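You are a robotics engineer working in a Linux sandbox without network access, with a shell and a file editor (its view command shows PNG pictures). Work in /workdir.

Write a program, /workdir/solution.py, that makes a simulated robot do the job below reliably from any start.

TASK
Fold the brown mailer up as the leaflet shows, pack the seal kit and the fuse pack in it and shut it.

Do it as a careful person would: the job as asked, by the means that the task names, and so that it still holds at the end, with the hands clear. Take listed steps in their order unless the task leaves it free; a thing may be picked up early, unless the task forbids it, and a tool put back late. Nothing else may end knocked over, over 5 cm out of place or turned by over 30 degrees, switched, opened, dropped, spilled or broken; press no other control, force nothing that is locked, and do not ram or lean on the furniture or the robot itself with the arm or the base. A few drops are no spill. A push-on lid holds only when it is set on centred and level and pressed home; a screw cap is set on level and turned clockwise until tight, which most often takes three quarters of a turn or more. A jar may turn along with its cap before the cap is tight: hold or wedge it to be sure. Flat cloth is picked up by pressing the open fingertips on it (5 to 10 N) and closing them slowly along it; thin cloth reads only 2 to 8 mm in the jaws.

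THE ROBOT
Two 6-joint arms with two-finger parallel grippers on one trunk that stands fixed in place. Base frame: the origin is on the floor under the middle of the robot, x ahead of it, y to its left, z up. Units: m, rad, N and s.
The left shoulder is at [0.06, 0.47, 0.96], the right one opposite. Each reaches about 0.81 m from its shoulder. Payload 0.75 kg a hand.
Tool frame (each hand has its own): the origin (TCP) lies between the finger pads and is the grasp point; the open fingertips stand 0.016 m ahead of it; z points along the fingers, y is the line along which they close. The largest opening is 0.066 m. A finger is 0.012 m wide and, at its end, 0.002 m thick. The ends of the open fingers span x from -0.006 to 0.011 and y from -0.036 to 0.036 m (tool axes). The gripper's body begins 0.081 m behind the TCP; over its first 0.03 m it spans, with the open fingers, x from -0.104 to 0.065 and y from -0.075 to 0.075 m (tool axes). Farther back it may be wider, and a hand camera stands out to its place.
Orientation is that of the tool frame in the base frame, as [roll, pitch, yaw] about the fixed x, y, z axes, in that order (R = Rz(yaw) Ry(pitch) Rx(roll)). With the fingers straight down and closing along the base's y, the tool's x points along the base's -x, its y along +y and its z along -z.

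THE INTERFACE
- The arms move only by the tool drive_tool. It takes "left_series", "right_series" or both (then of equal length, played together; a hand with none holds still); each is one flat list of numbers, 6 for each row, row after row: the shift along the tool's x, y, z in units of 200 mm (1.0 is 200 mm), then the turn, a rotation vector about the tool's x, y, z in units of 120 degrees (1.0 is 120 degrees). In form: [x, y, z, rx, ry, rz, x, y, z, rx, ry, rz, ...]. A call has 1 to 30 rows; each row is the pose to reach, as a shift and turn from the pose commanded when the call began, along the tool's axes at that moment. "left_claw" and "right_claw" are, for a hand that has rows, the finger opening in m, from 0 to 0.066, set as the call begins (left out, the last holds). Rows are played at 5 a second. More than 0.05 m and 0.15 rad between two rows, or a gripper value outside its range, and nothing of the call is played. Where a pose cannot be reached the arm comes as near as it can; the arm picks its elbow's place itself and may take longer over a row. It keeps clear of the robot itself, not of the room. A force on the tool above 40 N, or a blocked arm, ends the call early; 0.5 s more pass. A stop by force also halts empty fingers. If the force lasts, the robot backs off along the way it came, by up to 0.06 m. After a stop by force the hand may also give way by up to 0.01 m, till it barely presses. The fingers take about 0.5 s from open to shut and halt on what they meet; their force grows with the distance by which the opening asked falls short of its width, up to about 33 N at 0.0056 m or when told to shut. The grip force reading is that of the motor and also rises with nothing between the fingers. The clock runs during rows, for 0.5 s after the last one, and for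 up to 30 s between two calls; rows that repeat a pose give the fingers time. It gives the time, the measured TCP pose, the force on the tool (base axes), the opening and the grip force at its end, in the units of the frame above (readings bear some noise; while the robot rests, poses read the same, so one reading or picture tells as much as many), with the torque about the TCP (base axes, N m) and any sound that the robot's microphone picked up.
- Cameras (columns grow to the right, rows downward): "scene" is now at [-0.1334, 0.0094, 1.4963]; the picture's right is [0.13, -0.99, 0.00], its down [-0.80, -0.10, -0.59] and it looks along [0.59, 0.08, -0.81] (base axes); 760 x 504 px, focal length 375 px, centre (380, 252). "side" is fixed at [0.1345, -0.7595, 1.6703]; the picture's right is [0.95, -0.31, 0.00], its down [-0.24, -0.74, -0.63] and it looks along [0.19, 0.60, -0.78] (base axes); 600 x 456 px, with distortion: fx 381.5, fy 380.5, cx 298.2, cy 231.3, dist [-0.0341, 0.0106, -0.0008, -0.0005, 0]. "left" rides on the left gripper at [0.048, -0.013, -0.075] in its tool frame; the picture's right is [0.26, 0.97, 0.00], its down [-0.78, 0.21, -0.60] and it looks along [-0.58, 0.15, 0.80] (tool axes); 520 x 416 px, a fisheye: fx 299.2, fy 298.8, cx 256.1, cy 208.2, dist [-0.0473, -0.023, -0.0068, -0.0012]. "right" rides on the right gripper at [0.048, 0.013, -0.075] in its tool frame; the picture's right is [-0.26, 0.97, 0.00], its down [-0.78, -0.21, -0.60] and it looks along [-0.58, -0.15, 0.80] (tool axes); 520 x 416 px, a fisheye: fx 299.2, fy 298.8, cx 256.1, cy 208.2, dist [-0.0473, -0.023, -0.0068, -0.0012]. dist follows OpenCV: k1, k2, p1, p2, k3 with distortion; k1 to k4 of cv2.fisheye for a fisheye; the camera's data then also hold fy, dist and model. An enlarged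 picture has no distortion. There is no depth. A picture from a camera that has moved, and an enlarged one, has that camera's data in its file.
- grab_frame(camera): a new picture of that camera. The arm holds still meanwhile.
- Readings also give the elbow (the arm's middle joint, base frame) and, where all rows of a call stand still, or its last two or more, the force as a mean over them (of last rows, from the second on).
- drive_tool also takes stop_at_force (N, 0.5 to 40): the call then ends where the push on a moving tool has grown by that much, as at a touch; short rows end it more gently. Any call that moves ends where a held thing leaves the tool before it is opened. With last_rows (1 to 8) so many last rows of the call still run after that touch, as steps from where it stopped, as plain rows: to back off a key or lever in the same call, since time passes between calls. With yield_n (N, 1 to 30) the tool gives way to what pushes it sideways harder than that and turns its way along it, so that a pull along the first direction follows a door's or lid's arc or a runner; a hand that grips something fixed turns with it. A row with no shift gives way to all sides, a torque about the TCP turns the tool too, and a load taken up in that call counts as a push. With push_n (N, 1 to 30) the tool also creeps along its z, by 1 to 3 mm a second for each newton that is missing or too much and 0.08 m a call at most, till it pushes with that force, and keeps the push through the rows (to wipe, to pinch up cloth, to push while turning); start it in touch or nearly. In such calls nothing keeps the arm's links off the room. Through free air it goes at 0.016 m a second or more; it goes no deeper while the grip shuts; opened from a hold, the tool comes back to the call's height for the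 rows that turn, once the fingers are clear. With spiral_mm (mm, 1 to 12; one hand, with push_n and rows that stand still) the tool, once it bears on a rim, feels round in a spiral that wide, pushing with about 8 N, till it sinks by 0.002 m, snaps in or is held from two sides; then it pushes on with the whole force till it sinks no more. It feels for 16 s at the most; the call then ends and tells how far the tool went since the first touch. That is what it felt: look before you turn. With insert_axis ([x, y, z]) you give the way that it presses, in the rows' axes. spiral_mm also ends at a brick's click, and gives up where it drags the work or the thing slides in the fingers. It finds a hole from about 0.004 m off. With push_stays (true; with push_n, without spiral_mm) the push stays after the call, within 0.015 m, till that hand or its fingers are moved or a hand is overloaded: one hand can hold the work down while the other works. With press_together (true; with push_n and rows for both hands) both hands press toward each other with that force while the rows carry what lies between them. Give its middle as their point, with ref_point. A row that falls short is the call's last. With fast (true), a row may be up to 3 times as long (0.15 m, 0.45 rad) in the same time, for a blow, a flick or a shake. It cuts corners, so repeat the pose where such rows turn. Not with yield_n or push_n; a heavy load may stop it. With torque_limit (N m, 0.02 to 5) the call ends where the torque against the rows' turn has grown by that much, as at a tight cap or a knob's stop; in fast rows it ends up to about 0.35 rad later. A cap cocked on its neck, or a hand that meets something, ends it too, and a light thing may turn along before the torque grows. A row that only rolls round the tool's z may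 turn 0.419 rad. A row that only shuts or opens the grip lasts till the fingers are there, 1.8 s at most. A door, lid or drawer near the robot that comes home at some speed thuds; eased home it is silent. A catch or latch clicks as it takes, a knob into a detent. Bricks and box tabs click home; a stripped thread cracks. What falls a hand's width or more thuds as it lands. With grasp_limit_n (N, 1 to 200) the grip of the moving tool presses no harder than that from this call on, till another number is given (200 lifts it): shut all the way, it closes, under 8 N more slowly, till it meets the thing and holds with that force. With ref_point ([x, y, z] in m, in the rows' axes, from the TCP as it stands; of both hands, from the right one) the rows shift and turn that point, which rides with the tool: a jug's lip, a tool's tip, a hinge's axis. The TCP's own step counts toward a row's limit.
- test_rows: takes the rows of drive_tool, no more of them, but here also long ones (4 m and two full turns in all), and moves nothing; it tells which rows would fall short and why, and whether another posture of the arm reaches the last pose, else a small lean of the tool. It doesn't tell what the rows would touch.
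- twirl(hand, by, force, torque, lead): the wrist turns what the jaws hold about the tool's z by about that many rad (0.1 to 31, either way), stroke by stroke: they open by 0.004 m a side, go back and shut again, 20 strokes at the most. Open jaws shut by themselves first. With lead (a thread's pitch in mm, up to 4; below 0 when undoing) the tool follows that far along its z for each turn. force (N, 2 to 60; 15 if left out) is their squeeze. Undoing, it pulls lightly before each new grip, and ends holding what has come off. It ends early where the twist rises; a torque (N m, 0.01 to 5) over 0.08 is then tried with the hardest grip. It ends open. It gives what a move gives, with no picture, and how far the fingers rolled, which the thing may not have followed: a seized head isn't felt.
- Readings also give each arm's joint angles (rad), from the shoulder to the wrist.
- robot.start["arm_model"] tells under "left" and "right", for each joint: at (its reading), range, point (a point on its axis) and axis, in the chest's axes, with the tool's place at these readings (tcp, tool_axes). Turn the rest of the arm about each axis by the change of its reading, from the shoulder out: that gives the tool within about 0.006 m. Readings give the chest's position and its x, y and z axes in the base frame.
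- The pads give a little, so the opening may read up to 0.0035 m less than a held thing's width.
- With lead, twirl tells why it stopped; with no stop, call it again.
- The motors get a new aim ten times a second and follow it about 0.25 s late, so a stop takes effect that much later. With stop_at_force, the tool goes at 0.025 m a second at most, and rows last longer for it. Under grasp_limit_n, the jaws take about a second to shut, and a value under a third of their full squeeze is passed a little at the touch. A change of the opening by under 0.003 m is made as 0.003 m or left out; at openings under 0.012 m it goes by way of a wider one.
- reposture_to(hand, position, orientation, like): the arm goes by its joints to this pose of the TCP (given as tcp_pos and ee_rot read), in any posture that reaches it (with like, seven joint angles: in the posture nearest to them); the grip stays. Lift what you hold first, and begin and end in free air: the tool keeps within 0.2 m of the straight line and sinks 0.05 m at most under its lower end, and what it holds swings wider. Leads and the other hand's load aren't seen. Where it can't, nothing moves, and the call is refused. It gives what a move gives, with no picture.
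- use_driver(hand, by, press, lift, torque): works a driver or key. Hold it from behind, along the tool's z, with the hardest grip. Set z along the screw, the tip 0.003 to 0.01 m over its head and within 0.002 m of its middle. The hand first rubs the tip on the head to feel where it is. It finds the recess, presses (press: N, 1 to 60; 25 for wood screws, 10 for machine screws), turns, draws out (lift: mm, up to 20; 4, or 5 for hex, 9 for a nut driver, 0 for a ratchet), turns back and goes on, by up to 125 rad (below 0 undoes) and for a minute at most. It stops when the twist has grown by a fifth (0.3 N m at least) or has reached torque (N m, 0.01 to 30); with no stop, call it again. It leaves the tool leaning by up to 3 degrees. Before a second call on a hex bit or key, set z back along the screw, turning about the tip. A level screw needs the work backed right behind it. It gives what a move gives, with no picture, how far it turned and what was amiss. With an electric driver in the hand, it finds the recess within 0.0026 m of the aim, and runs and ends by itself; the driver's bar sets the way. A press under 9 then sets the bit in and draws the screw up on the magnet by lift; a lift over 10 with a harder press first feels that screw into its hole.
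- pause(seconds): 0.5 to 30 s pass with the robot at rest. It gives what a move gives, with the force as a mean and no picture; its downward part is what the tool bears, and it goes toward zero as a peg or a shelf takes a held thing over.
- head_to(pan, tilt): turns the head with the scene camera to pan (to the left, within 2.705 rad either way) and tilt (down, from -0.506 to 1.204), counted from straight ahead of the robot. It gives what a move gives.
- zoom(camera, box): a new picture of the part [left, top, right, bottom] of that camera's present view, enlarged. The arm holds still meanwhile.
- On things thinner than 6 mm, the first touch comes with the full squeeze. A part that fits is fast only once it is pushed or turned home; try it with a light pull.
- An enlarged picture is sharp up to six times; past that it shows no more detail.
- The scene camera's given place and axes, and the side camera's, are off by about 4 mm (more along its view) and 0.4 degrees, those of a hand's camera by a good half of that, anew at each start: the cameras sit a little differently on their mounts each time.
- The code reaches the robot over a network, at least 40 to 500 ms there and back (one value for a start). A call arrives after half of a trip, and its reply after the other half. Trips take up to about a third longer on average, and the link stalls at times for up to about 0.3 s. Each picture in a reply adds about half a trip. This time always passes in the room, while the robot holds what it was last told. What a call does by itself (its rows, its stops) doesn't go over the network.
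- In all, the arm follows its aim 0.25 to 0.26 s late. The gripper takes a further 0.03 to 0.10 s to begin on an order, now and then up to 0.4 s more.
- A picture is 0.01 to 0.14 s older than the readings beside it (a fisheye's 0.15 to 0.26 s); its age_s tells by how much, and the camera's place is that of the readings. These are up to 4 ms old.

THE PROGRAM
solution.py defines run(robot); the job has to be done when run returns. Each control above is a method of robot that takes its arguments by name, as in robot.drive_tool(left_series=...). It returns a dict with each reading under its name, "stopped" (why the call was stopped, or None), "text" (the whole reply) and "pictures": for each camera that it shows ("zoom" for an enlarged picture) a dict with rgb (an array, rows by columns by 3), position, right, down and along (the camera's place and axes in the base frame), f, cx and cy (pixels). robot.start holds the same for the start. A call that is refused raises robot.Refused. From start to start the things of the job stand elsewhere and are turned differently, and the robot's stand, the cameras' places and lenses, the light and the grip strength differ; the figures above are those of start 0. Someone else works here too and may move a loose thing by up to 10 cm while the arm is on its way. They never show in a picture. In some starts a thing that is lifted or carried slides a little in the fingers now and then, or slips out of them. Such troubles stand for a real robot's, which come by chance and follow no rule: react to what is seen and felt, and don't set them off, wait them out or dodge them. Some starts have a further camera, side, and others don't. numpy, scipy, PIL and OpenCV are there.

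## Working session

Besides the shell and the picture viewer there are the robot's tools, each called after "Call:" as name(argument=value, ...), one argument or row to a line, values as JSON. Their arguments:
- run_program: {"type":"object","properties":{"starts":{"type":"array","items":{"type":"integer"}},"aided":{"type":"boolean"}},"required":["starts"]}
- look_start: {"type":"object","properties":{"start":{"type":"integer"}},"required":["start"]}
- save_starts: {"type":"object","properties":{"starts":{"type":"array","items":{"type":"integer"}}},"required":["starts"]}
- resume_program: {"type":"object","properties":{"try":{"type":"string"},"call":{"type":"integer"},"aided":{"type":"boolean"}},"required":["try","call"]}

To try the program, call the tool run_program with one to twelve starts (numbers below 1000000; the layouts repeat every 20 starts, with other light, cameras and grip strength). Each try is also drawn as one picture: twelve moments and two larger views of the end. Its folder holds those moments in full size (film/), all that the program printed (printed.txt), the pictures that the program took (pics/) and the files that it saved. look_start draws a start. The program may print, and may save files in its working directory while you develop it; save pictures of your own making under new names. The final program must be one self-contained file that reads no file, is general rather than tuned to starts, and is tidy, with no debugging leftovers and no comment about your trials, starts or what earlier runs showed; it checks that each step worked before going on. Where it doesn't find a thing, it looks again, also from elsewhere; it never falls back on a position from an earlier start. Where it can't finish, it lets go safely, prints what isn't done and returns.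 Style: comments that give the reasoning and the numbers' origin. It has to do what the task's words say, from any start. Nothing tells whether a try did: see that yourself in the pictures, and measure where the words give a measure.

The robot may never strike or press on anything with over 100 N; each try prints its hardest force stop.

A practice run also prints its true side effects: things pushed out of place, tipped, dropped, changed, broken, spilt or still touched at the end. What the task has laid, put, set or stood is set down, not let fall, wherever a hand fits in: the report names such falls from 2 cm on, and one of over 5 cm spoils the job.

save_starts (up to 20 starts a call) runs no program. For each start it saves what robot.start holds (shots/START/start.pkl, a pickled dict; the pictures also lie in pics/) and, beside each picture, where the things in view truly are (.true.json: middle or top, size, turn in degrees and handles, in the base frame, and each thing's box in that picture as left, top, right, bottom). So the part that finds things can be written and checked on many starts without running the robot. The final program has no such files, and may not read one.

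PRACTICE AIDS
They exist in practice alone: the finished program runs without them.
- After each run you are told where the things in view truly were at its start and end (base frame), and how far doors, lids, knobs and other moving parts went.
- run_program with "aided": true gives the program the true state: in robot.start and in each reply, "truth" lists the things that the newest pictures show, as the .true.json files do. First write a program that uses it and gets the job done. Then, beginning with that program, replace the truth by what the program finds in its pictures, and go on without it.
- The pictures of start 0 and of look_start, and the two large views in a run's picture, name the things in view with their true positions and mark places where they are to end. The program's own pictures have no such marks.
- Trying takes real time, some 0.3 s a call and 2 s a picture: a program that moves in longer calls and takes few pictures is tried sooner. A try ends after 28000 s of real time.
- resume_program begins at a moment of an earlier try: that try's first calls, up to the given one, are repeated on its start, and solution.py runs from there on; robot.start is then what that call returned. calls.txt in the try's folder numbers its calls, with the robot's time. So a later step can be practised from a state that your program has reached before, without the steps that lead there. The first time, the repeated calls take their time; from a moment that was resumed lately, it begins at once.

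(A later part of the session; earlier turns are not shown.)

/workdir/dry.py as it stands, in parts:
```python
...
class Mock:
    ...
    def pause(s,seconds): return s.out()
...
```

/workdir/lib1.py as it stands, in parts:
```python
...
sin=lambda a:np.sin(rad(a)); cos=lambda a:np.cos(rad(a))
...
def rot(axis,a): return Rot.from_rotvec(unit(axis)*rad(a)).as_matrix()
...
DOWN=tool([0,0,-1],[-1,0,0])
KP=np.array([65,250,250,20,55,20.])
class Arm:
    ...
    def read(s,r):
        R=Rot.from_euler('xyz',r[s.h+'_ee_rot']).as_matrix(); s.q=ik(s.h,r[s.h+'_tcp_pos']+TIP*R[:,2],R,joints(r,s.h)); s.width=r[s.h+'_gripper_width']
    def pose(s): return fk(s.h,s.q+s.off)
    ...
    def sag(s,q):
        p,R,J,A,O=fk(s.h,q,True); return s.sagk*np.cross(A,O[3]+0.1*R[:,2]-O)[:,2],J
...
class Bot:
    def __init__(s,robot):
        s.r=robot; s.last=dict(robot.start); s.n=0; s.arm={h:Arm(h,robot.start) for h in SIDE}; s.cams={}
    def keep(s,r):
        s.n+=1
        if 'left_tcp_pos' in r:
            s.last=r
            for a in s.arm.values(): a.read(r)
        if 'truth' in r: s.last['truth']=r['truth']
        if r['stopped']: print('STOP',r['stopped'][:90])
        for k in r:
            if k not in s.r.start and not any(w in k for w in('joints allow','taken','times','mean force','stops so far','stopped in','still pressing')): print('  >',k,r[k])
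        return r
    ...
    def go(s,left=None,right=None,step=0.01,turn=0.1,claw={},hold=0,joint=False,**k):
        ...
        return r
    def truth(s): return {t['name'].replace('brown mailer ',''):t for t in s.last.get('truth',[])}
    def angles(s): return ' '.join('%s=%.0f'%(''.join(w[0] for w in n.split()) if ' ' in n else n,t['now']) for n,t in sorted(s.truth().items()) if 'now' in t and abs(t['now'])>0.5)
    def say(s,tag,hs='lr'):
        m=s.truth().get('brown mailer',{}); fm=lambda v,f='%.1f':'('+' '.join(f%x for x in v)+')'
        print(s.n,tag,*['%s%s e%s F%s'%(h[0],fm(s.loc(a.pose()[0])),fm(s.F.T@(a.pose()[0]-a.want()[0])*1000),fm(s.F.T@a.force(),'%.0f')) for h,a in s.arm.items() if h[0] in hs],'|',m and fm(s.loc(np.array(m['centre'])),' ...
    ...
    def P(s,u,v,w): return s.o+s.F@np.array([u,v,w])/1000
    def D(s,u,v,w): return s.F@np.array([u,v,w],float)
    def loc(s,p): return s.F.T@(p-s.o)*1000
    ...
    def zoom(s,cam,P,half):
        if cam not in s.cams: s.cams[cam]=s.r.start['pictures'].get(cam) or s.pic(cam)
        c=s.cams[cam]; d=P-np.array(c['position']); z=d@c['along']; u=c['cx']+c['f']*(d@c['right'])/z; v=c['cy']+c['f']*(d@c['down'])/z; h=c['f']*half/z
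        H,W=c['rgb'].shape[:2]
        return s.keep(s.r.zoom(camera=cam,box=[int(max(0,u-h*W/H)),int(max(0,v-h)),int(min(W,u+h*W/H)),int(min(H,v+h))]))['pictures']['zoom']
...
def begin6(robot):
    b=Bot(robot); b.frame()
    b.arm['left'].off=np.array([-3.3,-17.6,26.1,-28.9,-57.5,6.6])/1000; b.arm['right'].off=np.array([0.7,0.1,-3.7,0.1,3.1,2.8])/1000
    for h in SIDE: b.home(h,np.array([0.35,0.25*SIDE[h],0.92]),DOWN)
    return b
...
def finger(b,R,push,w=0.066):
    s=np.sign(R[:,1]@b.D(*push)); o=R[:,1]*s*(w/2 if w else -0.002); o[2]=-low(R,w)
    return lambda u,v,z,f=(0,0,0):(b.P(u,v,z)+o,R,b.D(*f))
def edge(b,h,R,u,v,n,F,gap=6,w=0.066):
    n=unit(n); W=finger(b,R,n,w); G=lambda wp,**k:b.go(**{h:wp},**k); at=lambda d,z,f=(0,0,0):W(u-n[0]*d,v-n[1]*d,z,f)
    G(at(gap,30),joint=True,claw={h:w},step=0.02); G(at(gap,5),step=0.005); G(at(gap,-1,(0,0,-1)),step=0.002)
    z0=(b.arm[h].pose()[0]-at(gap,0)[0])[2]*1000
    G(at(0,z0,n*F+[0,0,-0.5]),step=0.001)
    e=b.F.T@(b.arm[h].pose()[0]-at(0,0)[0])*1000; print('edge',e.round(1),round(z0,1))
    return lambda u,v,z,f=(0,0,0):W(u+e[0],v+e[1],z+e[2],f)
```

```bash
cd /workdir && cat > e1.py <<'E'
def run(robot):
    b=begin6(robot); P=b.P; D=b.D
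    RL=b.T([0,-0.5,-1],[0,-1,0])
    b.go(left=(P(0,40,30),RL),claw={'left':0.066},joint=True,step=0.02)
    b.go(left=[(P(0,40,8),RL),(P(0,40,6),RL,D(0,0,-20))],step=0.003); b.say('hold','l')
    b.zoom('scene',P(0,-130,10),0.1)
    R=b.F@rot([1,0,0],5)@DOWN
    def tip():
        p,Rm=b.arm['right'].pose(); return b.loc(p-Rm[:,1]*b.arm['right'].width/2).round(1)
    def ang():
        T=b.truth(); return [T['right '+n]['now'] for n in('outer wall','wall top','inner wall','back ear')]
    W=finger(b,R,(0,1,0))
    b.go(right=W(0,-241,25),joint=True,step=0.02); b.go(right=W(0,-235,5),step=0.005); b.go(right=W(0,-234,0.3),step=0.002)
    for F in(0,0.5,1,2,3,4,6,8,10,12):
        b.go(right=W(0,-229,0.3,(0,F,0)),step=0.001,hold=1); print(F,tip(),b.truth()['brown mailer']['centre'])
    b.go(right=W(0,-245,12))
    W=edge(b,'right',R,85,-150,(0,1,0),2)
    for a in(10,20,30,40,50,60):
        b.go(right=W(85,-95-55*cos(a),55*sin(a),(0,2,0)),step=0.003); print(a,tip(),ang()[3])
    for a in(60,90,110,130):
        b.go(right=W(85,-96.5-35*cos(a)/sin(a),35),step=0.004); o=ang()[3]
        b.go(right=W(85,-135,35),step=0.004); o2=ang()[3]; b.keep(robot.pause(seconds=10)); print('ear',o,o2,ang()[3])
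    b.go(right=W(85,-135,80))
    W=finger(b,R,(0,1,0))
    b.go(right=W(0,-241,25),joint=True,step=0.02); b.go(right=W(0,-237,5),step=0.005); b.go(right=W(0,-237,-0.5,(0,0,-1)),step=0.002)
    r=b.go(right=W(0,-237,-0.5),claw={'right':0},grasp_limit_n=2,hold=8); print(tip(),r['right_gripper_width'],r['right_finger_force'])
    for a in(4,8,15,22,30,40,50):
        r=b.go(right=W(0,-106-131*cos(a),131*sin(a)),step=0.004); print(a,tip(),ang()[:3],r['right_gripper_width'],r['right_finger_force'])
E
cat kin.py lib1.py e1.py > solution.py; python dry.py 2>&1 | tail -3
```

```text
(no output)
```

Call:
run_program(
  starts=[6],
  aided=true,
)

```text
start 6: the program crashed; ended at 47 s after 29 calls; force stops 0; side effects: spares mailer is still touched; picture: runs/015_start6/film.png
truly, at the start (base frame, m): brown mailer middle [0.343, -0.005, 0.741], turned -83.0 degrees; seal kit middle [0.539, 0.279, 0.749], turned 55.0 degrees; brown mailer inside top [0.347, -0.004, 0.743], turned -83.0 degrees; fuse pack middle [0.5, -0.23, 0.749], turned -88.0 degrees; brown mailer left outer wall middle [0.327, 0.124, 0.741], turned to -0.0 degrees (shut 90.0, open 0.0); brown mailer left wall top middle [0.323, 0.159, 0.741], turned to 0.0 degrees (shut 90.0, open 0.0); brown mailer left inner wall middle [0.318, 0.193, 0.741], turned to 0.0 degrees (shut 90.0, open 0.0); brown mailer left back ear middle [0.416, 0.126, 0.741], turned to 0.0 degrees (shut 90.0, open 0.0); brown mailer left front ear middle [0.239, 0.104, 0.741], turned to -0.0 degrees (shut 90.0, open 0.0); brown mailer back wall middle [0.433, 0.006, 0.741], turned to -0.0 degrees (shut 90.0, open 0.0); brown mailer front wall middle [0.253, -0.016, 0.741], turned to 0.0 degrees (shut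 90.0, open 0.0); brown mailer left lid wing middle [0.508, 0.127, 0.741], turned to 0.0 degrees (shut 90.0, open 0.0); brown mailer lid middle [0.521, 0.017, 0.741], turned to -0.0 degrees (shut 90.0, open 0.0); brown mailer right outer wall middle [0.359, -0.134, 0.741], turned to -0.0 degrees (shut 90.0, open 0.0); brown mailer right back ear middle [0.446, -0.114, 0.741], turned to 0.0 degrees (shut 90.0, open 0.0); brown mailer right front ear middle [0.269, -0.136, 0.741], turned to -0.0 degrees (shut 90.0, open 0.0)
truly, at the end (base frame, m): brown mailer middle [0.343, -0.005, 0.741], turned -83.0 degrees; seal kit middle [0.539, 0.279, 0.749], turned 55.0 degrees; brown mailer inside top [0.347, -0.005, 0.743], turned -83.0 degrees; fuse pack middle [0.5, -0.23, 0.749], turned -88.0 degrees; brown mailer right back ear middle [0.446, -0.114, 0.742], turned to 0.1 degrees (shut 90.0, open 0.0); brown mailer left outer wall middle [0.327, 0.124, 0.741], turned to 0.0 degrees (shut 90.0, open 0.0); brown mailer front wall middle [0.253, -0.016, 0.741], turned to 0.0 degrees (shut 90.0, open 0.0); brown mailer back wall middle [0.433, 0.006, 0.741], turned to -0.0 degrees (shut 90.0, open 0.0); brown mailer right outer wall middle [0.359, -0.134, 0.742], turned to 0.4 degrees (shut 90.0, open 0.0); brown mailer left front ear middle [0.239, 0.104, 0.741], turned to 0.0 degrees (shut 90.0, open 0.0); brown mailer left wall top middle [0.323, 0.159, 0.742], turned to -0.0 degrees (shut 90.0, open 0.0); brown mailer left back ear middle [0.416, 0.126, 0.741], turned to 0.0 degrees (shut 90.0, open 0.0); brown mailer right lid wing middle [0.535, -0.093, 0.742], turned to -0.0 degrees (shut 90.0, open 0.0); brown mailer right wall top middle [0.363, -0.169, 0.742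], turned to 0.7 degrees (shut 90.0, open 0.0); brown mailer lid middle [0.521, 0.017, 0.741], turned to -0.0 degrees (shut 90.0, open 0.0); brown mailer left inner wall middle [0.318, 0.193, 0.742], turned to -0.0 degrees (shut 90.0, open 0.0)
truly, parts that move: brown mailer left outer wall turns from 90 (shut) to 0 (open) degrees: -0 at the start, -0 to -0 on the way, 0 at the end; brown mailer left wall top turns from 90 (shut) to 0 (open) degrees: 0 at the start, 0 to 0 on the way, -0 at the end; brown mailer left inner wall turns from 90 (shut) to 0 (open) degrees: 0 at the start, 0 to 0 on the way, -0 at the end; brown mailer left back ear turns from 90 (shut) to 0 (open) degrees: 0 at the start, 0 to 0 on the way, 0 at the end; brown mailer left front ear turns from 90 (shut) to 0 (open) degrees: -0 at the start, -0 to -0 on the way, 0 at the end; brown mailer back wall turns from 90 (shut) to 0 (open) degrees: -0 at the start, -0 to -0 on the way, -0 at the end; brown mailer front wall turns from 90 (shut) to 0 (open) degrees: 0 at the start, 0 to 0 on the way, 0 at the end; brown mailer left lid wing turns from 90 (shut) to 0 (open) degrees: 0 at the start, 0 to 0 on the way, 0 at the end
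4 hold l(-0.3 40.8 5.5) e(-0.3 0.8 -0.5) F(0 -0 -9) | (0 0 1) -83.0  
0 [  -0.2 -235.     0.7] [0.343, -0.005, 0.741]
0.5 [  -0.1 -235.1    0.7] [0.343, -0.005, 0.741]
1 [   0.4 -234.     0.6] [0.343, -0.005, 0.741]
2 [   0.  -232.7    0.5] [0.343, -0.005, 0.741]
3 [   0.1 -231.6    0.3] [0.343, -0.005, 0.741]
4 [  -0.3 -229.3    0.6] [0.343, -0.005, 0.741]
6 [  -0.2 -229.1    0.6] [0.343, -0.005, 0.741]
8 [  -0.2 -228.9    0.6] [0.343, -0.005, 0.741]
10 [  -0.2 -228.9    0.6] [0.343, -0.005, 0.741]
12 [  -0.4 -229.     0.6] [0.343, -0.005, 0.741]
edge [-1.4  0.1  0.2] 0.1
10 [  83.  -149.5    8.5] 8.5
20 [  79.  -137.4   20.4] 0.1
30 [  79.1 -134.7   27.4] 0.1
40 [  78.4 -129.3   35.9] 0.1
50 [  79.1 -122.8   43.4] 0.1
Traceback (most recent call last):
  File "solution.py", line 160, in run
    b.go(right=W(85,-95-55*cos(a),55*sin(a),(0,2,0)),step=0.003); print(a,tip(),ang()[3])
                                                                                ~~~^^
  File "solution.py", line 152, in ang
    T=b.truth(); return [T['right '+n]['now'] for n in('outer wall','wall top','inner wall','back ear')]
                         ~^^^^^^^^^^^^
KeyError: 'right inner wall'
```

```bash
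cd /workdir && sed -i 's/^m=Mock/import sys,traceback\ndef hook(*a): builtins.print=pr; traceback.print_exception(*a)\nsys.excepthook=hook\nm=Mock/' dry.py && python - <<'E'
s=open('lib1.py').read()
s=s.replace("if 'truth' in r: s.last['truth']=r['truth']","s.tr.update({t['name'].replace('brown mailer ',''):t for t in r.get('truth',[])})")
s=s.replace("def truth(s): return {t['name'].replace('brown mailer ',''):t for t in s.last.get('truth',[])}","def truth(s): return s.tr\n    def now(s,n): return s.tr.get(n,{}).get('now')")
s=s.replace("s.cams={}","s.cams={}; s.tr={t['name'].replace('brown mailer ',''):t for t in robot.start.get('truth',[])}")
open('lib1.py','w').write(s)
E
cat > e1.py <<'E'
def run(robot):
    b=begin6(robot); P=b.P; D=b.D
    RL=b.T([0,-0.5,-1],[0,-1,0])
    b.go(left=(P(0,40,30),RL),claw={'left':0.066},joint=True,step=0.02)
    b.go(left=[(P(0,40,8),RL),(P(0,40,6),RL,D(0,0,-25))],step=0.003); b.say('hold','l')
    b.zoom('scene',P(0,-130,10),0.1)
    R=b.F@rot([1,0,0],5)@DOWN
    def tip():
        a=b.arm['right']; p,Rm=a.pose(); g,J=a.sag(a.q); return b.loc(p-Rm[:,1]*a.width/2).round(1), (KP*(a.qc-a.q-g-a.fric*a.sgn)).round(2)
    W=edge(b,'right',R,85,-150,(0,1,0),8)
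    for a in(3,6,9,12,15,18,21,25,30,40,50):
        b.go(right=W(85,-95-55*cos(a),55*sin(a),(0,8 if a<22 else 4,0)),step=0.002); print(a,*tip(),b.now('right back ear'))
        if a in(6,12,18): b.keep(robot.zoom(camera='right',box=[30,100,230,260]))
    for a in(60,90,110,130):
        b.go(right=W(85,-96.5-20*cos(a)/sin(a),20),step=0.003); o=b.now('right back ear'); t=tip()
        b.go(right=W(85,-125,20),step=0.004); o2=b.now('right back ear'); b.keep(robot.pause(seconds=10)); print('ear',*t,o,o2,b.now('right back ear'))
    b.go(right=W(85,-135,80))
    W=finger(b,R,(0,1,0))
    b.go(right=W(0,-241,25),joint=True,step=0.02); b.go(right=W(0,-237,5),step=0.005); b.go(right=W(0,-237,0.8),step=0.002)
    r=b.go(right=W(0,-237,0.8),claw={'right':0},grasp_limit_n=4,hold=8); print(tip()[0],r['right_gripper_width'],r['right_finger_force'])
    for a in(4,8,15,22,30,40,50):
        r=b.go(right=W(0,-106-131*cos(a),131*sin(a)),step=0.004); print(a,tip()[0],[b.now('right '+n) for n in('outer wall','wall top','inner wall')],r['right_gripper_width'],r['right_finger_force'])
E
cat kin.py lib1.py e1.py > solution.py; python dry.py 2>&1 | tail -3
```

```text
dry ok 47 calls
```

Call:
run_program(
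  starts=[6],
  aided=true,
)

```text
start 6: the program ran to its end; ended at 123 s after 47 calls; force stops 1, the hardest at 40 N; side effects: spares mailer is still touched; picture: runs/016_start6/film.png
truly, at the start (base frame, m): brown mailer middle [0.343, -0.005, 0.741], turned -83.0 degrees; seal kit middle [0.539, 0.279, 0.749], turned 55.0 degrees; brown mailer inside top [0.347, -0.004, 0.743], turned -83.0 degrees; fuse pack middle [0.5, -0.23, 0.749], turned -88.0 degrees; brown mailer left outer wall middle [0.327, 0.124, 0.741], turned to -0.0 degrees (shut 90.0, open 0.0); brown mailer left wall top middle [0.323, 0.159, 0.741], turned to 0.0 degrees (shut 90.0, open 0.0); brown mailer left inner wall middle [0.318, 0.193, 0.741], turned to 0.0 degrees (shut 90.0, open 0.0); brown mailer left back ear middle [0.416, 0.126, 0.741], turned to 0.0 degrees (shut 90.0, open 0.0); brown mailer left front ear middle [0.239, 0.104, 0.741], turned to -0.0 degrees (shut 90.0, open 0.0); brown mailer back wall middle [0.433, 0.006, 0.741], turned to -0.0 degrees (shut 90.0, open 0.0); brown mailer front wall middle [0.253, -0.016, 0.741], turned to 0.0 degrees (shut 90.0, open 0.0); brown mailer left lid wing middle [0.508, 0.127, 0.741], turned to 0.0 degrees (shut 90.0, open 0.0); brown mailer lid middle [0.521, 0.017, 0.741], turned to -0.0 degrees (shut 90.0, open 0.0); brown mailer right outer wall middle [0.359, -0.134, 0.741], turned to -0.0 degrees (shut 90.0, open 0.0); brown mailer right back ear middle [0.446, -0.114, 0.741], turned to 0.0 degrees (shut 90.0, open 0.0); brown mailer right front ear middle [0.269, -0.136, 0.741], turned to -0.0 degrees (shut 90.0, open 0.0)
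truly, at the end (base frame, m): brown mailer middle [0.344, 0.0, 0.741], turned -81.0 degrees; seal kit middle [0.539, 0.279, 0.749], turned 55.0 degrees; brown mailer inside top [0.348, 0.001, 0.743], turned -81.0 degrees; fuse pack middle [0.5, -0.23, 0.749], turned -88.0 degrees; brown mailer left outer wall middle [0.323, 0.128, 0.741], turned to -0.0 degrees (shut 90.0, open 0.0); brown mailer front wall middle [0.255, -0.015, 0.742], turned to 0.0 degrees (shut 90.0, open 0.0); brown mailer back wall middle [0.434, 0.015, 0.741], turned to -0.0 degrees (shut 90.0, open 0.0); brown mailer left front ear middle [0.237, 0.105, 0.742], turned to 0.0 degrees (shut 90.0, open 0.0); brown mailer left back ear middle [0.413, 0.134, 0.742], turned to 0.0 degrees (shut 90.0, open 0.0); brown mailer left wall top middle [0.318, 0.163, 0.741], turned to -0.0 degrees (shut 90.0, open 0.0); brown mailer right wall top middle [0.371, -0.163, 0.741], turned to -0.0 degrees (shut 90.0, open 0.0); brown mailer right outer wall middle [0.365, -0.128, 0.741], turned to -0.0 degrees (shut 90.0, open 0.0); brown mailer right inner wall middle [0.376, -0.197, 0.741], turned to 0.0 degrees (shut 90.0, open 0.0); brown mailer left inner wall middle [0.312, 0.196, 0.741], turned to 0.0 degrees (shut 90.0, open 0.0); brown mailer right front ear middle [0.276, -0.134, 0.742], turned to 0.0 degrees (shut 90.0, open 0.0); brown mailer right back ear middle [0.451, -0.102, 0.754], turned to 28.5 degrees (shut 90.0, open 0.0)
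truly, parts that move: brown mailer left outer wall turns from 90 (shut) to 0 (open) degrees: -0 at the start, -0 to -0 on the way, -0 at the end; brown mailer left wall top turns from 90 (shut) to 0 (open) degrees: 0 at the start, 0 to 0 on the way, -0 at the end; brown mailer left inner wall turns from 90 (shut) to 0 (open) degrees: 0 at the start, 0 to 0 on the way, 0 at the end; brown mailer left back ear turns from 90 (shut) to 0 (open) degrees: 0 at the start, 0 to 0 on the way, 0 at the end; brown mailer left front ear turns from 90 (shut) to 0 (open) degrees: -0 at the start, -0 to -0 on the way, 0 at the end; brown mailer back wall turns from 90 (shut) to 0 (open) degrees: -0 at the start, -0 to -0 on the way, -0 at the end; brown mailer front wall turns from 90 (shut) to 0 (open) degrees: 0 at the start, 0 to 0 on the way, 0 at the end; brown mailer left lid wing turns from 90 (shut) to 0 (open) degrees: 0 at the start, 0 to 0 on the way, 0 at the end
4 hold l(-0.6 41.3 5.5) e(-0.6 1.3 -0.5) F(0 -1 -18) | (0 0 1) -83.0  
edge [-0.9  0.3  0.7] 0.3
3 [  83.3 -149.5    0.7] [ 3.89 -1.82 -2.84  0.67 -0.44  0.15] 0.3
6 [  83.5 -149.4    4.4] [ 3.92 -1.45 -2.72  0.68 -0.55  0.15] 4.2
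9 [  83.6 -149.4    7.2] [ 3.99 -1.92 -1.87  0.68 -0.77  0.04] 7.3
12 [  83.8 -148.9   10. ] [ 4.03 -1.91 -1.82  0.67 -0.73 -0.04] 10.3
15 [  83.5 -148.4   13.4] [ 4.03 -1.38 -2.25  0.68 -0.75 -0.04] 13.9
18 [  83.5 -147.1   17.2] [ 4.04 -0.89 -2.23  0.65 -0.77 -0.13] 18.1
21 [  83.7 -146.1   20.2] [ 4.05 -1.5  -0.65  0.66 -1.19 -0.11] 21.4
25 [  83.6 -145.1   23.4] [ 2.16 -0.92 -0.53  0.26 -0.6  -0.11] 24.8
30 [  83.9 -141.9   29.3] [ 2.09  0.02 -0.73  0.24 -0.54 -0.04] 31.7
40 [  83.7 -133.6   40.2] [ 1.75  1.56 -0.79  0.27 -0.4  -0.1 ] 46.0
50 [  83.4 -123.3   48.3] [ 1.45  2.04 -0.42  0.22 -0.14 -0.05] 59.6
STOP stopped in row 7 (right hand): the force on the tool passed its limit at 40 N (the reading
ear [  86.5 -134.1   39.4] [-0.16  1.76  3.46  0.06  0.12 -0.06] 45.4 35.4 28.5
ear [ 85.7 -86.7  36.8] [-0.63  8.32 -1.65 -0.14  0.77  0.11] 28.5 28.5 28.5
ear [ 85.5 -78.8  38.2] [-0.7   7.    2.05 -0.1  -0.13  0.04] 28.5 28.5 28.5
ear [ 85.3 -69.6  38.6] [-0.73  7.84  0.55 -0.05  0.14  0.06] 28.5 28.5 28.5
[   4.3 -192.7   13.9] 0.0 0.0
4 [   4.6 -193.    24.9] [-0.0, -0.0, 0.0] 0.0 0.0
8 [   4.5 -193.2   34.1] [-0.0, -0.0, 0.0] 0.0 0.0
15 [   2.7 -192.    48.8] [-0.0, -0.0, 0.0] 0.0 0.1
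22 [   2.6 -186.5   64.6] [-0.0, -0.0, 0.0] 0.0 0.0
30 [   2.2 -178.7   81.7] [-0.0, -0.0, 0.0] 0.0 0.1
40 [   0.9 -166.2  101.1] [-0.0, -0.0, 0.0] 0.0 0.1
50 [  -0.2 -151.8  117.6] [-0.0, -0.0, 0.0] 0.0 0.0
```

```bash
cd /workdir && cat > e1.py <<'E'
def run(robot):
    b=begin6(robot); P=b.P; D=b.D
    RL=b.T([0,-0.5,-1],[0,-1,0])
    b.go(left=(P(0,50,30),RL),claw={'left':0.066},joint=True,step=0.02)
    b.go(left=[(P(0,50,8),RL),(P(0,50,6),RL,D(0,0,-25))],step=0.003); b.say('hold','l')
    b.zoom('scene',P(0,-130,10),0.1)
    R=b.F@rot([1,0,0],5)@DOWN
    def tip():
        a=b.arm['right']; p,Rm=a.pose(); g,J=a.sag(a.q); return b.loc(p-Rm[:,1]*a.width/2).round(1), (KP*(a.qc-a.q-g-a.fric*a.sgn))[[0,3,4]].round(2)
    W=edge(b,'right',R,85,-150,(0,1,0),6)
    b.go(right=[W(85,-95-55*cos(a),55*sin(a),(0,6*cos(a)*(1 if a<35 else .5),0)) for a in range(5,61,5)],step=0.004); print(*tip(),b.now('right back ear'))
    b.go(right=[W(85,-150,52),W(85,-150,15)]); print('rest',b.now('right back ear'))
    W=finger(b,b.F@rot([1,0,0],20)@DOWN,(0,1,0))
    b.go(right=W(85,-150,15))
    for v in(-110,-105,-100,-97,-94,-91,-88,-85,-80):
        b.go(right=W(85,v,15),step=0.003); o=b.now('right back ear'); t=tip()
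        b.go(right=W(85,v-15,15),step=0.004); o2=b.now('right back ear'); b.keep(robot.pause(seconds=10)); print('ear',*t,o,o2,b.now('right back ear'))
    b.go(right=W(85,-135,80))
    S=lambda:[b.now('right '+n) for n in('outer wall','wall top','inner wall')]
    W=edge(b,'right',R,-10,-229,(0,1,0),6)
    for a in(4,8,12,16,22,30,40,50):
        r=b.go(right=W(-10,-98-131*cos(a),131*sin(a),(0,6*cos(a),0)),step=0.004); print(a,*tip(),S())
    b.go(right=W(-10,-240,105)); print('rest',S())
E
cat kin.py lib1.py e1.py > solution.py; python dry.py 2>&1 | tail -3
```

```text
dry ok 54 calls
```

Call:
run_program(
  starts=[6],
  aided=true,
)

```text
start 6: the program ran to its end; ended at 182 s after 53 calls; force stops 1, the hardest at 43 N; side effects: none; picture: runs/017_start6/film.png
truly, at the start (base frame, m): brown mailer middle [0.343, -0.005, 0.741], turned -83.0 degrees; seal kit middle [0.539, 0.279, 0.749], turned 55.0 degrees; brown mailer inside top [0.347, -0.004, 0.743], turned -83.0 degrees; fuse pack middle [0.5, -0.23, 0.749], turned -88.0 degrees; brown mailer left outer wall middle [0.327, 0.124, 0.741], turned to -0.0 degrees (shut 90.0, open 0.0); brown mailer left wall top middle [0.323, 0.159, 0.741], turned to 0.0 degrees (shut 90.0, open 0.0); brown mailer left inner wall middle [0.318, 0.193, 0.741], turned to 0.0 degrees (shut 90.0, open 0.0); brown mailer left back ear middle [0.416, 0.126, 0.741], turned to 0.0 degrees (shut 90.0, open 0.0); brown mailer left front ear middle [0.239, 0.104, 0.741], turned to -0.0 degrees (shut 90.0, open 0.0); brown mailer back wall middle [0.433, 0.006, 0.741], turned to -0.0 degrees (shut 90.0, open 0.0); brown mailer front wall middle [0.253, -0.016, 0.741], turned to 0.0 degrees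 (shut 90.0, open 0.0); brown mailer left lid wing middle [0.508, 0.127, 0.741], turned to 0.0 degrees (shut 90.0, open 0.0); brown mailer lid middle [0.521, 0.017, 0.741], turned to -0.0 degrees (shut 90.0, open 0.0); brown mailer right outer wall middle [0.359, -0.134, 0.741], turned to -0.0 degrees (shut 90.0, open 0.0); brown mailer right back ear middle [0.446, -0.114, 0.741], turned to 0.0 degrees (shut 90.0, open 0.0); brown mailer right front ear middle [0.269, -0.136, 0.741], turned to -0.0 degrees (shut 90.0, open 0.0)
truly, at the end (base frame, m): brown mailer middle [0.344, 0.0, 0.742], turned -83.0 degrees; seal kit middle [0.539, 0.279, 0.749], turned 55.0 degrees; brown mailer inside top [0.348, 0.001, 0.743], turned -83.0 degrees; fuse pack middle [0.5, -0.23, 0.749], turned -88.0 degrees; brown mailer left outer wall middle [0.327, 0.129, 0.742], turned to -0.0 degrees (shut 90.0, open 0.0); brown mailer front wall middle [0.254, -0.011, 0.742], turned to 0.0 degrees (shut 90.0, open 0.0); brown mailer back wall middle [0.434, 0.012, 0.742], turned to -0.0 degrees (shut 90.0, open 0.0); brown mailer left front ear middle [0.24, 0.109, 0.742], turned to 0.0 degrees (shut 90.0, open 0.0); brown mailer left wall top middle [0.322, 0.164, 0.742], turned to 0.0 degrees (shut 90.0, open 0.0); brown mailer left back ear middle [0.416, 0.132, 0.742], turned to 0.0 degrees (shut 90.0, open 0.0); brown mailer right inner wall middle [0.37, -0.197, 0.743], turned to 0.9 degrees (shut 90.0, open 0.0); brown mailer right wall top middle [0.365, -0.163, 0.742], turned to 0.8 degrees (shut 90.0, open 0.0); brown mailer left inner wall middle [0.318, 0.198, 0.742], turned to 0.0 degrees (shut 90.0, open 0.0); brown mailer right outer wall middle [0.361, -0.129, 0.742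], turned to 0.1 degrees (shut 90.0, open 0.0); brown mailer right front ear middle [0.271, -0.131, 0.742], turned to 0.0 degrees (shut 90.0, open 0.0); brown mailer right back ear middle [0.448, -0.108, 0.747], turned to 11.7 degrees (shut 90.0, open 0.0)
truly, parts that move: brown mailer left outer wall turns from 90 (shut) to 0 (open) degrees: -0 at the start, -0 to -0 on the way, -0 at the end; brown mailer left wall top turns from 90 (shut) to 0 (open) degrees: 0 at the start, 0 to 0 on the way, 0 at the end; brown mailer left inner wall turns from 90 (shut) to 0 (open) degrees: 0 at the start, 0 to 0 on the way, 0 at the end; brown mailer left back ear turns from 90 (shut) to 0 (open) degrees: 0 at the start, 0 to 0 on the way, 0 at the end; brown mailer left front ear turns from 90 (shut) to 0 (open) degrees: -0 at the start, -0 to -0 on the way, 0 at the end; brown mailer back wall turns from 90 (shut) to 0 (open) degrees: -0 at the start, -0 to -0 on the way, -0 at the end; brown mailer front wall turns from 90 (shut) to 0 (open) degrees: 0 at the start, 0 to 0 on the way, 0 at the end; brown mailer left lid wing turns from 90 (shut) to 0 (open) degrees: 0 at the start, 0 to 0 on the way, 0 at the end
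4 hold l(0.1 50.7 5.6) e(0.1 0.7 -0.4) F(0 -1 -18) | (0 0 1) -83.0  
edge [-0.9  0.2  0.5] 0.4
[  81.  -116.4   48.3] [ 0.15 -0.06  0.51] 13.0
rest 13.0
ear [  84.3 -111.3   15.9] [ 0.14 -0.04 -0.26] 11.7 11.7 11.7
ear [  84.7 -105.9   15.7] [ 0.1  -0.06  0.19] 11.7 11.7 11.7
ear [  85.  -100.6   16.2] [ 0.04  0.05 -0.32] 11.7 11.7 11.7
ear [ 83.9 -98.   15.7] [-0.09  0.07  0.45] 11.7 11.7 11.7
ear [ 84.7 -93.3  16.5] [-0.13  0.04 -0.01] 11.7 11.7 11.7
ear [ 84.5 -91.6  16. ] [-0.1   0.13  0.03] 11.7 11.7 11.7
ear [ 84.7 -88.7  15.7] [-0.08  0.09  0.38] 11.7 11.7 11.7
ear [ 84.2 -85.5  15.6] [-0.11  0.11 -0.03] 11.7 11.7 11.7
ear [ 84.7 -80.   16.3] [-0.03  0.05 -0.4 ] 11.7 11.7 11.7
STOP stopped in row 7 (left hand): the force on the tool passed its limit at 43 N (the readings
edge [ 1.6 -1.   0.6] -0.0
4 [  -6.5 -221.6   17.4] [ 1.57  0.18 -0.12] [0.8, 1.6, 1.6]
8 [ -10.5 -211.3   27.8] [0.08 0.06 0.04] [0.1, 0.8, 0.9]
12 [ -10.3 -209.8   37. ] [0.15 0.05 0.06] [0.1, 0.8, 0.9]
16 [ -12.  -206.7   45.2] [-0.05  0.01 -0.1 ] [0.1, 0.8, 0.9]
22 [ -11.5 -203.7   58.2] [ 0.29 -0.09 -0.05] [0.1, 0.8, 0.9]
30 [ -11.8 -197.1   73.9] [ 0.31 -0.04  0.04] [0.1, 0.8, 0.9]
40 [ -12.6 -185.8   92.5] [0.21 0.02 0.25] [0.1, 0.8, 0.9]
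50 [ -13.3 -171.8  109.3] [ 0.17 -0.03  0.4 ] [0.1, 0.8, 0.9]
rest [0.1, 0.8, 0.9]
```

```bash
cd /workdir && python - <<'E'
s=open('e1.py').read()
s=s.replace("D(0,0,-25)","D(0,0,-19)").replace("(0,6*cos(a)*(1 if a<35 else .5),0)","(0,7*cos(a),0)").replace("b.keep(robot.pause(seconds=10))","b.keep(robot.pause(seconds=4))")
open('e1.py','w').write(s)
E
cat kin.py lib1.py e1.py > solution.py; python dry.py 2>&1 | tail -3
```

```text
dry ok 54 calls
```

Call:
run_program(
  starts=[6],
  aided=true,
)

```text
start 6: the program ran to its end; ended at 128 s after 53 calls; force stops 0; side effects: spares mailer is still touched; picture: runs/018_start6/film.png
truly, at the start (base frame, m): brown mailer middle [0.343, -0.005, 0.741], turned -83.0 degrees; seal kit middle [0.539, 0.279, 0.749], turned 55.0 degrees; brown mailer inside top [0.347, -0.004, 0.743], turned -83.0 degrees; fuse pack middle [0.5, -0.23, 0.749], turned -88.0 degrees; brown mailer left outer wall middle [0.327, 0.124, 0.741], turned to -0.0 degrees (shut 90.0, open 0.0); brown mailer left wall top middle [0.323, 0.159, 0.741], turned to 0.0 degrees (shut 90.0, open 0.0); brown mailer left inner wall middle [0.318, 0.193, 0.741], turned to 0.0 degrees (shut 90.0, open 0.0); brown mailer left back ear middle [0.416, 0.126, 0.741], turned to 0.0 degrees (shut 90.0, open 0.0); brown mailer left front ear middle [0.239, 0.104, 0.741], turned to -0.0 degrees (shut 90.0, open 0.0); brown mailer back wall middle [0.433, 0.006, 0.741], turned to -0.0 degrees (shut 90.0, open 0.0); brown mailer front wall middle [0.253, -0.016, 0.741], turned to 0.0 degrees (shut 90.0, open 0.0); brown mailer left lid wing middle [0.508, 0.127, 0.741], turned to 0.0 degrees (shut 90.0, open 0.0); brown mailer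 lid middle [0.521, 0.017, 0.741], turned to -0.0 degrees (shut 90.0, open 0.0); brown mailer right outer wall middle [0.359, -0.134, 0.741], turned to -0.0 degrees (shut 90.0, open 0.0); brown mailer right back ear middle [0.446, -0.114, 0.741], turned to 0.0 degrees (shut 90.0, open 0.0); brown mailer right front ear middle [0.269, -0.136, 0.741], turned to -0.0 degrees (shut 90.0, open 0.0)
truly, at the end (base frame, m): brown mailer middle [0.343, -0.005, 0.741], turned -83.0 degrees; seal kit middle [0.539, 0.279, 0.749], turned 55.0 degrees; brown mailer inside top [0.347, -0.005, 0.743], turned -83.0 degrees; fuse pack middle [0.5, -0.23, 0.749], turned -88.0 degrees; brown mailer left outer wall middle [0.327, 0.124, 0.742], turned to 0.0 degrees (shut 90.0, open 0.0); brown mailer front wall middle [0.253, -0.016, 0.742], turned to 0.0 degrees (shut 90.0, open 0.0); brown mailer left wall top middle [0.323, 0.159, 0.742], turned to -0.0 degrees (shut 90.0, open 0.0); brown mailer left front ear middle [0.239, 0.104, 0.742], turned to 0.0 degrees (shut 90.0, open 0.0); brown mailer back wall middle [0.433, 0.006, 0.741], turned to -0.0 degrees (shut 90.0, open 0.0); brown mailer left back ear middle [0.416, 0.126, 0.742], turned to 0.0 degrees (shut 90.0, open 0.0); brown mailer right inner wall middle [0.368, -0.203, 0.744], turned to -1.6 degrees (shut 90.0, open 0.0); brown mailer right wall top middle [0.363, -0.169, 0.742], turned to 4.7 degrees (shut 90.0, open 0.0); brown mailer left inner wall middle [0.318, 0.193, 0.742], turned to -0.0 degrees (shut 90.0, open 0.0); brown mailer right outer wall middle [0.359, -0.134, 0.742], turned to 0.0 degrees (shut 90.0, open 0.0); brown mailer right front ear middle [0.269, -0.136, 0.742], turned to 0.0 degrees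 (shut 90.0, open 0.0); brown mailer right back ear middle [0.445, -0.1, 0.765], turned to 62.9 degrees (shut 90.0, open 0.0)
truly, parts that move: brown mailer left outer wall turns from 90 (shut) to 0 (open) degrees: -0 at the start, -0 to -0 on the way, 0 at the end; brown mailer left wall top turns from 90 (shut) to 0 (open) degrees: 0 at the start, 0 to 0 on the way, -0 at the end; brown mailer left inner wall turns from 90 (shut) to 0 (open) degrees: 0 at the start, 0 to 0 on the way, -0 at the end; brown mailer left back ear turns from 90 (shut) to 0 (open) degrees: 0 at the start, 0 to 0 on the way, 0 at the end; brown mailer left front ear turns from 90 (shut) to 0 (open) degrees: -0 at the start, -0 to -0 on the way, 0 at the end; brown mailer back wall turns from 90 (shut) to 0 (open) degrees: -0 at the start, -0 to -0 on the way, -0 at the end; brown mailer front wall turns from 90 (shut) to 0 (open) degrees: 0 at the start, 0 to 0 on the way, 0 at the end; brown mailer left lid wing turns from 90 (shut) to 0 (open) degrees: 0 at the start, 0 to 0 on the way, 0 at the end
4 hold l(0.1 50.4 5.5) e(0.1 0.4 -0.5) F(0 -1 -13) | (0 0 1) -83.0  
edge [-1.1  0.4  0.6] 0.3
[  83.2 -114.4   52.5] [1.18 0.11 0.05] 70.0
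rest 32.5
ear [  86.1 -113.7   15.7] [ 0.47 -0.   -0.15] 54.8 41.8 41.7
ear [  85.6 -107.7   15.2] [0.27 0.04 0.11] 60.6 46.3 46.3
ear [  86.8 -104.9   15.4] [ 0.46  0.18 -0.03] 63.6 52.8 52.6
ear [  86.8 -103.5   14.5] [0.69 0.05 0.23] 65.5 56.0 55.7
ear [  87.7 -101.3   14.3] [0.87 0.04 0.05] 70.4 58.1 58.1
ear [  88.  -100.7   14.3] [ 1.04  0.14 -0.09] 72.0 61.6 61.5
ear [ 89.3 -97.   14.2] [ 1.03  0.21 -0.58] 88.1 64.0 63.9
ear [ 87.7 -92.   14.2] [ 0.75  0.18 -0.26] 109.6 69.8 69.8
ear [ 89.2 -87.8  15.2] [ 0.94  0.17 -0.65] 124.1 85.4 85.0
edge [ 1.5 -0.3  0.4] 0.1
4 [  -8.9 -228.9    8.5] [ 2.27  0.41 -0.22] [2.8, 0.9, 0.6]
8 [  -9.1 -227.8   18.8] [ 2.31  0.35 -0.15] [2.4, 5.9, 5.7]
12 [  -9.3 -223.9   28.5] [ 1.97  0.36 -0.14] [0.7, 12.1, 12.1]
16 [  -9.  -219.3   38. ] [ 1.69  0.34 -0.5 ] [1.6, 17.2, 14.8]
22 [  -9.1 -212.3   52.3] [ 1.31  0.31 -0.13] [5.5, 23.2, 14.8]
30 [ -13.9 -196.1   68.8] [-0.07  0.11  0.04] [0.0, 4.7, -1.6]
40 [ -14.9 -184.6   86.6] [-0.15  0.1   0.44] [0.0, 4.7, -1.6]
50 [ -14.7 -170.1  103.8] [-0.15  0.05  0.32] [0.0, 4.7, -1.6]
rest [0.0, 4.7, -1.6]
```

```bash
cd /workdir
cat > e1.py <<'E'
def run(robot):
    b=begin6(robot); P=b.P; D=b.D
    RL=b.T([0,-0.5,-1],[0,-1,0])
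    b.go(left=(P(0,90,30),RL),claw={'left':0.066},joint=True,step=0.02)
    b.go(left=[(P(0,90,8),RL),(P(0,90,6),RL,D(0,0,-19))],step=0.003); b.say('hold','l')
    b.zoom('scene',P(0,-130,10),0.1)
    R=b.F@rot([1,0,0],5)@DOWN; E=lambda:b.now('right back ear')
    W=edge(b,'right',R,85,-150,(0,1,0),7)
    b.go(right=[W(85,-95-55*cos(a),55*sin(a),(0,7*cos(a),0)) for a in range(5,31,5)],step=0.004); print(E())
    b.go(right=[W(85,-160,30)]); print('rest',E())
    W=finger(b,b.F@rot([1,0,0],45)@DOWN,(0,1,0),0)
    b.go(right=W(85,-165,30),claw={'right':0},joint=True); b.go(right=W(85,-160,2),step=0.005)
    b.go(right=[W(85,-145,3),W(85,-130,12)],step=0.004); print(E())
    arc=lambda a,r=35:W(85,-95-r*cos(a)-2*sin(a),1.5+r*sin(a)-2*cos(a))
    def cyc(A,t):
        b.go(right=[arc(a) for a in np.arange(20,A+1,10)],step=0.007); o=E()
        if t: b.keep(robot.pause(seconds=t))
        o1=E(); b.go(right=[arc(a) for a in np.arange(A-10,19,-10)],step=0.007); o2=E(); b.keep(robot.pause(seconds=10)); print(A,t,o,o1,'rest',o2,E())
    cyc(90,0); cyc(90,0); cyc(90,0); cyc(90,20); cyc(120,0)
    W=finger(b,b.F@rot([1,0,0],10)@DOWN,(0,1,0),0)
    cyc(140,0); cyc(160,0); cyc(170,0); cyc(170,20)
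    b.keep(robot.pause(seconds=30)); print(E())
    b.zoom('scene',P(0,-130,10),0.1)
E
cat kin.py lib1.py e1.py > solution.py; python dry.py 2>&1 | tail -3
```

```text
   DRY 13 right {'low body'}
   DRY 14 right {'low body'}
dry ok 45 calls
```

Call:
run_program(
  starts=[6],
  aided=true,
)

```text
start 6: the program ran to its end; ended at 253 s after 45 calls; force stops 0; side effects: spares mailer is still touched; picture: runs/019_start6/film.png
truly, at the start (base frame, m): brown mailer middle [0.343, -0.005, 0.741], turned -83.0 degrees; seal kit middle [0.539, 0.279, 0.749], turned 55.0 degrees; brown mailer inside top [0.347, -0.004, 0.743], turned -83.0 degrees; fuse pack middle [0.5, -0.23, 0.749], turned -88.0 degrees; brown mailer left outer wall middle [0.327, 0.124, 0.741], turned to -0.0 degrees (shut 90.0, open 0.0); brown mailer left wall top middle [0.323, 0.159, 0.741], turned to 0.0 degrees (shut 90.0, open 0.0); brown mailer left inner wall middle [0.318, 0.193, 0.741], turned to 0.0 degrees (shut 90.0, open 0.0); brown mailer left back ear middle [0.416, 0.126, 0.741], turned to 0.0 degrees (shut 90.0, open 0.0); brown mailer left front ear middle [0.239, 0.104, 0.741], turned to -0.0 degrees (shut 90.0, open 0.0); brown mailer back wall middle [0.433, 0.006, 0.741], turned to -0.0 degrees (shut 90.0, open 0.0); brown mailer front wall middle [0.253, -0.016, 0.741], turned to 0.0 degrees (shut 90.0, open 0.0); brown mailer left lid wing middle [0.508, 0.127, 0.741], turned to 0.0 degrees (shut 90.0, open 0.0); brown mailer lid middle [0.521, 0.017, 0.741], turned to -0.0 degrees (shut 90.0, open 0.0); brown mailer right outer wall middle [0.359, -0.134, 0.741], turned to -0.0 degrees (shut 90.0, open 0.0); brown mailer right back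 ear middle [0.446, -0.114, 0.741], turned to 0.0 degrees (shut 90.0, open 0.0); brown mailer right front ear middle [0.269, -0.136, 0.741], turned to -0.0 degrees (shut 90.0, open 0.0)
truly, at the end (base frame, m): brown mailer middle [0.344, -0.006, 0.741], turned -83.0 degrees; seal kit middle [0.539, 0.279, 0.749], turned 55.0 degrees; brown mailer inside top [0.348, -0.006, 0.743], turned -83.0 degrees; fuse pack middle [0.502, -0.226, 0.749], turned -88.0 degrees; brown mailer left outer wall middle [0.328, 0.123, 0.742], turned to 0.0 degrees (shut 90.0, open 0.0); brown mailer right back ear middle [0.443, -0.085, 0.767], turned to 101.2 degrees (shut 90.0, open 0.0); brown mailer left wall top middle [0.324, 0.157, 0.742], turned to -0.0 degrees (shut 90.0, open 0.0); brown mailer right outer wall middle [0.359, -0.135, 0.742], turned to -0.0 degrees (shut 90.0, open 0.0); brown mailer left front ear middle [0.241, 0.103, 0.742], turned to 0.0 degrees (shut 90.0, open 0.0); brown mailer right wall top middle [0.363, -0.17, 0.742], turned to -0.0 degrees (shut 90.0, open 0.0); brown mailer left back ear middle [0.418, 0.125, 0.742], turned to 0.0 degrees (shut 90.0, open 0.0); brown mailer right lid wing middle [0.536, -0.095, 0.742], turned to 0.0 degrees (shut 90.0, open 0.0); brown mailer left inner wall middle [0.32, 0.191, 0.742], turned to -0.0 degrees (shut 90.0, open 0.0); brown mailer right inner wall middle [0.367, -0.204, 0.742], turned to 0.0 degrees (shut 90.0, open 0.0); brown mailer front wall middle [0.254, -0.017, 0.742], turned to 0.0 degrees (shut 90.0, open 0.0); brown mailer back wall middle [0.434, 0.004, 0.742], turned to -0.0 degrees (shut 90.0, open 0.0)
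truly, parts that move: brown mailer left outer wall turns from 90 (shut) to 0 (open) degrees: -0 at the start, -0 to -0 on the way, 0 at the end; brown mailer left wall top turns from 90 (shut) to 0 (open) degrees: 0 at the start, 0 to 0 on the way, -0 at the end; brown mailer left inner wall turns from 90 (shut) to 0 (open) degrees: 0 at the start, 0 to 0 on the way, -0 at the end; brown mailer left back ear turns from 90 (shut) to 0 (open) degrees: 0 at the start, 0 to 0 on the way, 0 at the end; brown mailer left front ear turns from 90 (shut) to 0 (open) degrees: -0 at the start, -0 to -0 on the way, 0 at the end; brown mailer back wall turns from 90 (shut) to 0 (open) degrees: -0 at the start, -0 to -0 on the way, -0 at the end; brown mailer front wall turns from 90 (shut) to 0 (open) degrees: 0 at the start, 0 to 0 on the way, 0 at the end; brown mailer left lid wing turns from 90 (shut) to 0 (open) degrees: 0 at the start, 0 to 0 on the way, 0 at the end
4 hold l(-1.6 91.9 3.7) e(-1.6 1.9 -2.3) F(0 -0 -11) | (0 0 1) -83.0  
edge [-0.7  0.3  0.5] -0.0
33.6
rest 12.1
14.1
90 0 83.1 83.1 rest 40.0 40.0
90 0 84.1 84.1 rest 42.3 42.3
90 0 83.0 83.0 rest 43.6 43.6
90 20 84.8 85.9 rest 49.6 49.6
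120 0 116.0 116.0 rest 57.6 57.5
140 0 134.5 134.5 rest 68.1 68.1
160 0 155.2 155.2 rest 79.3 79.3
170 0 167.4 167.4 rest 86.8 86.8
170 20 167.8 168.1 rest 101.2 101.2
101.2
```

```bash
cd /workdir && python - <<'E'
s=open('e1.py').read()
i=s.index("    cyc(90,0); cyc(90,0)")
s=s[:i].replace("rot([1,0,0],45)","rot([1,0,0],35)").replace("if t: b.keep(robot.pause(seconds=t))","for _ in range(t//15): b.keep(robot.pause(seconds=15))").replace("b.keep(robot.pause(seconds=10)); ","")+'''    for t in(0,15,15,30,60,120): cyc(120,t)
    W=finger(b,b.F@rot([1,0,0],10)@DOWN,(0,1,0),0)
    cyc(180,0); cyc(180,30)
'''
open('e1.py','w').write(s)
E
cat kin.py lib1.py e1.py > solution.py; python dry.py 2>&1 | tail -3
```

```text
dry ok 48 calls
```

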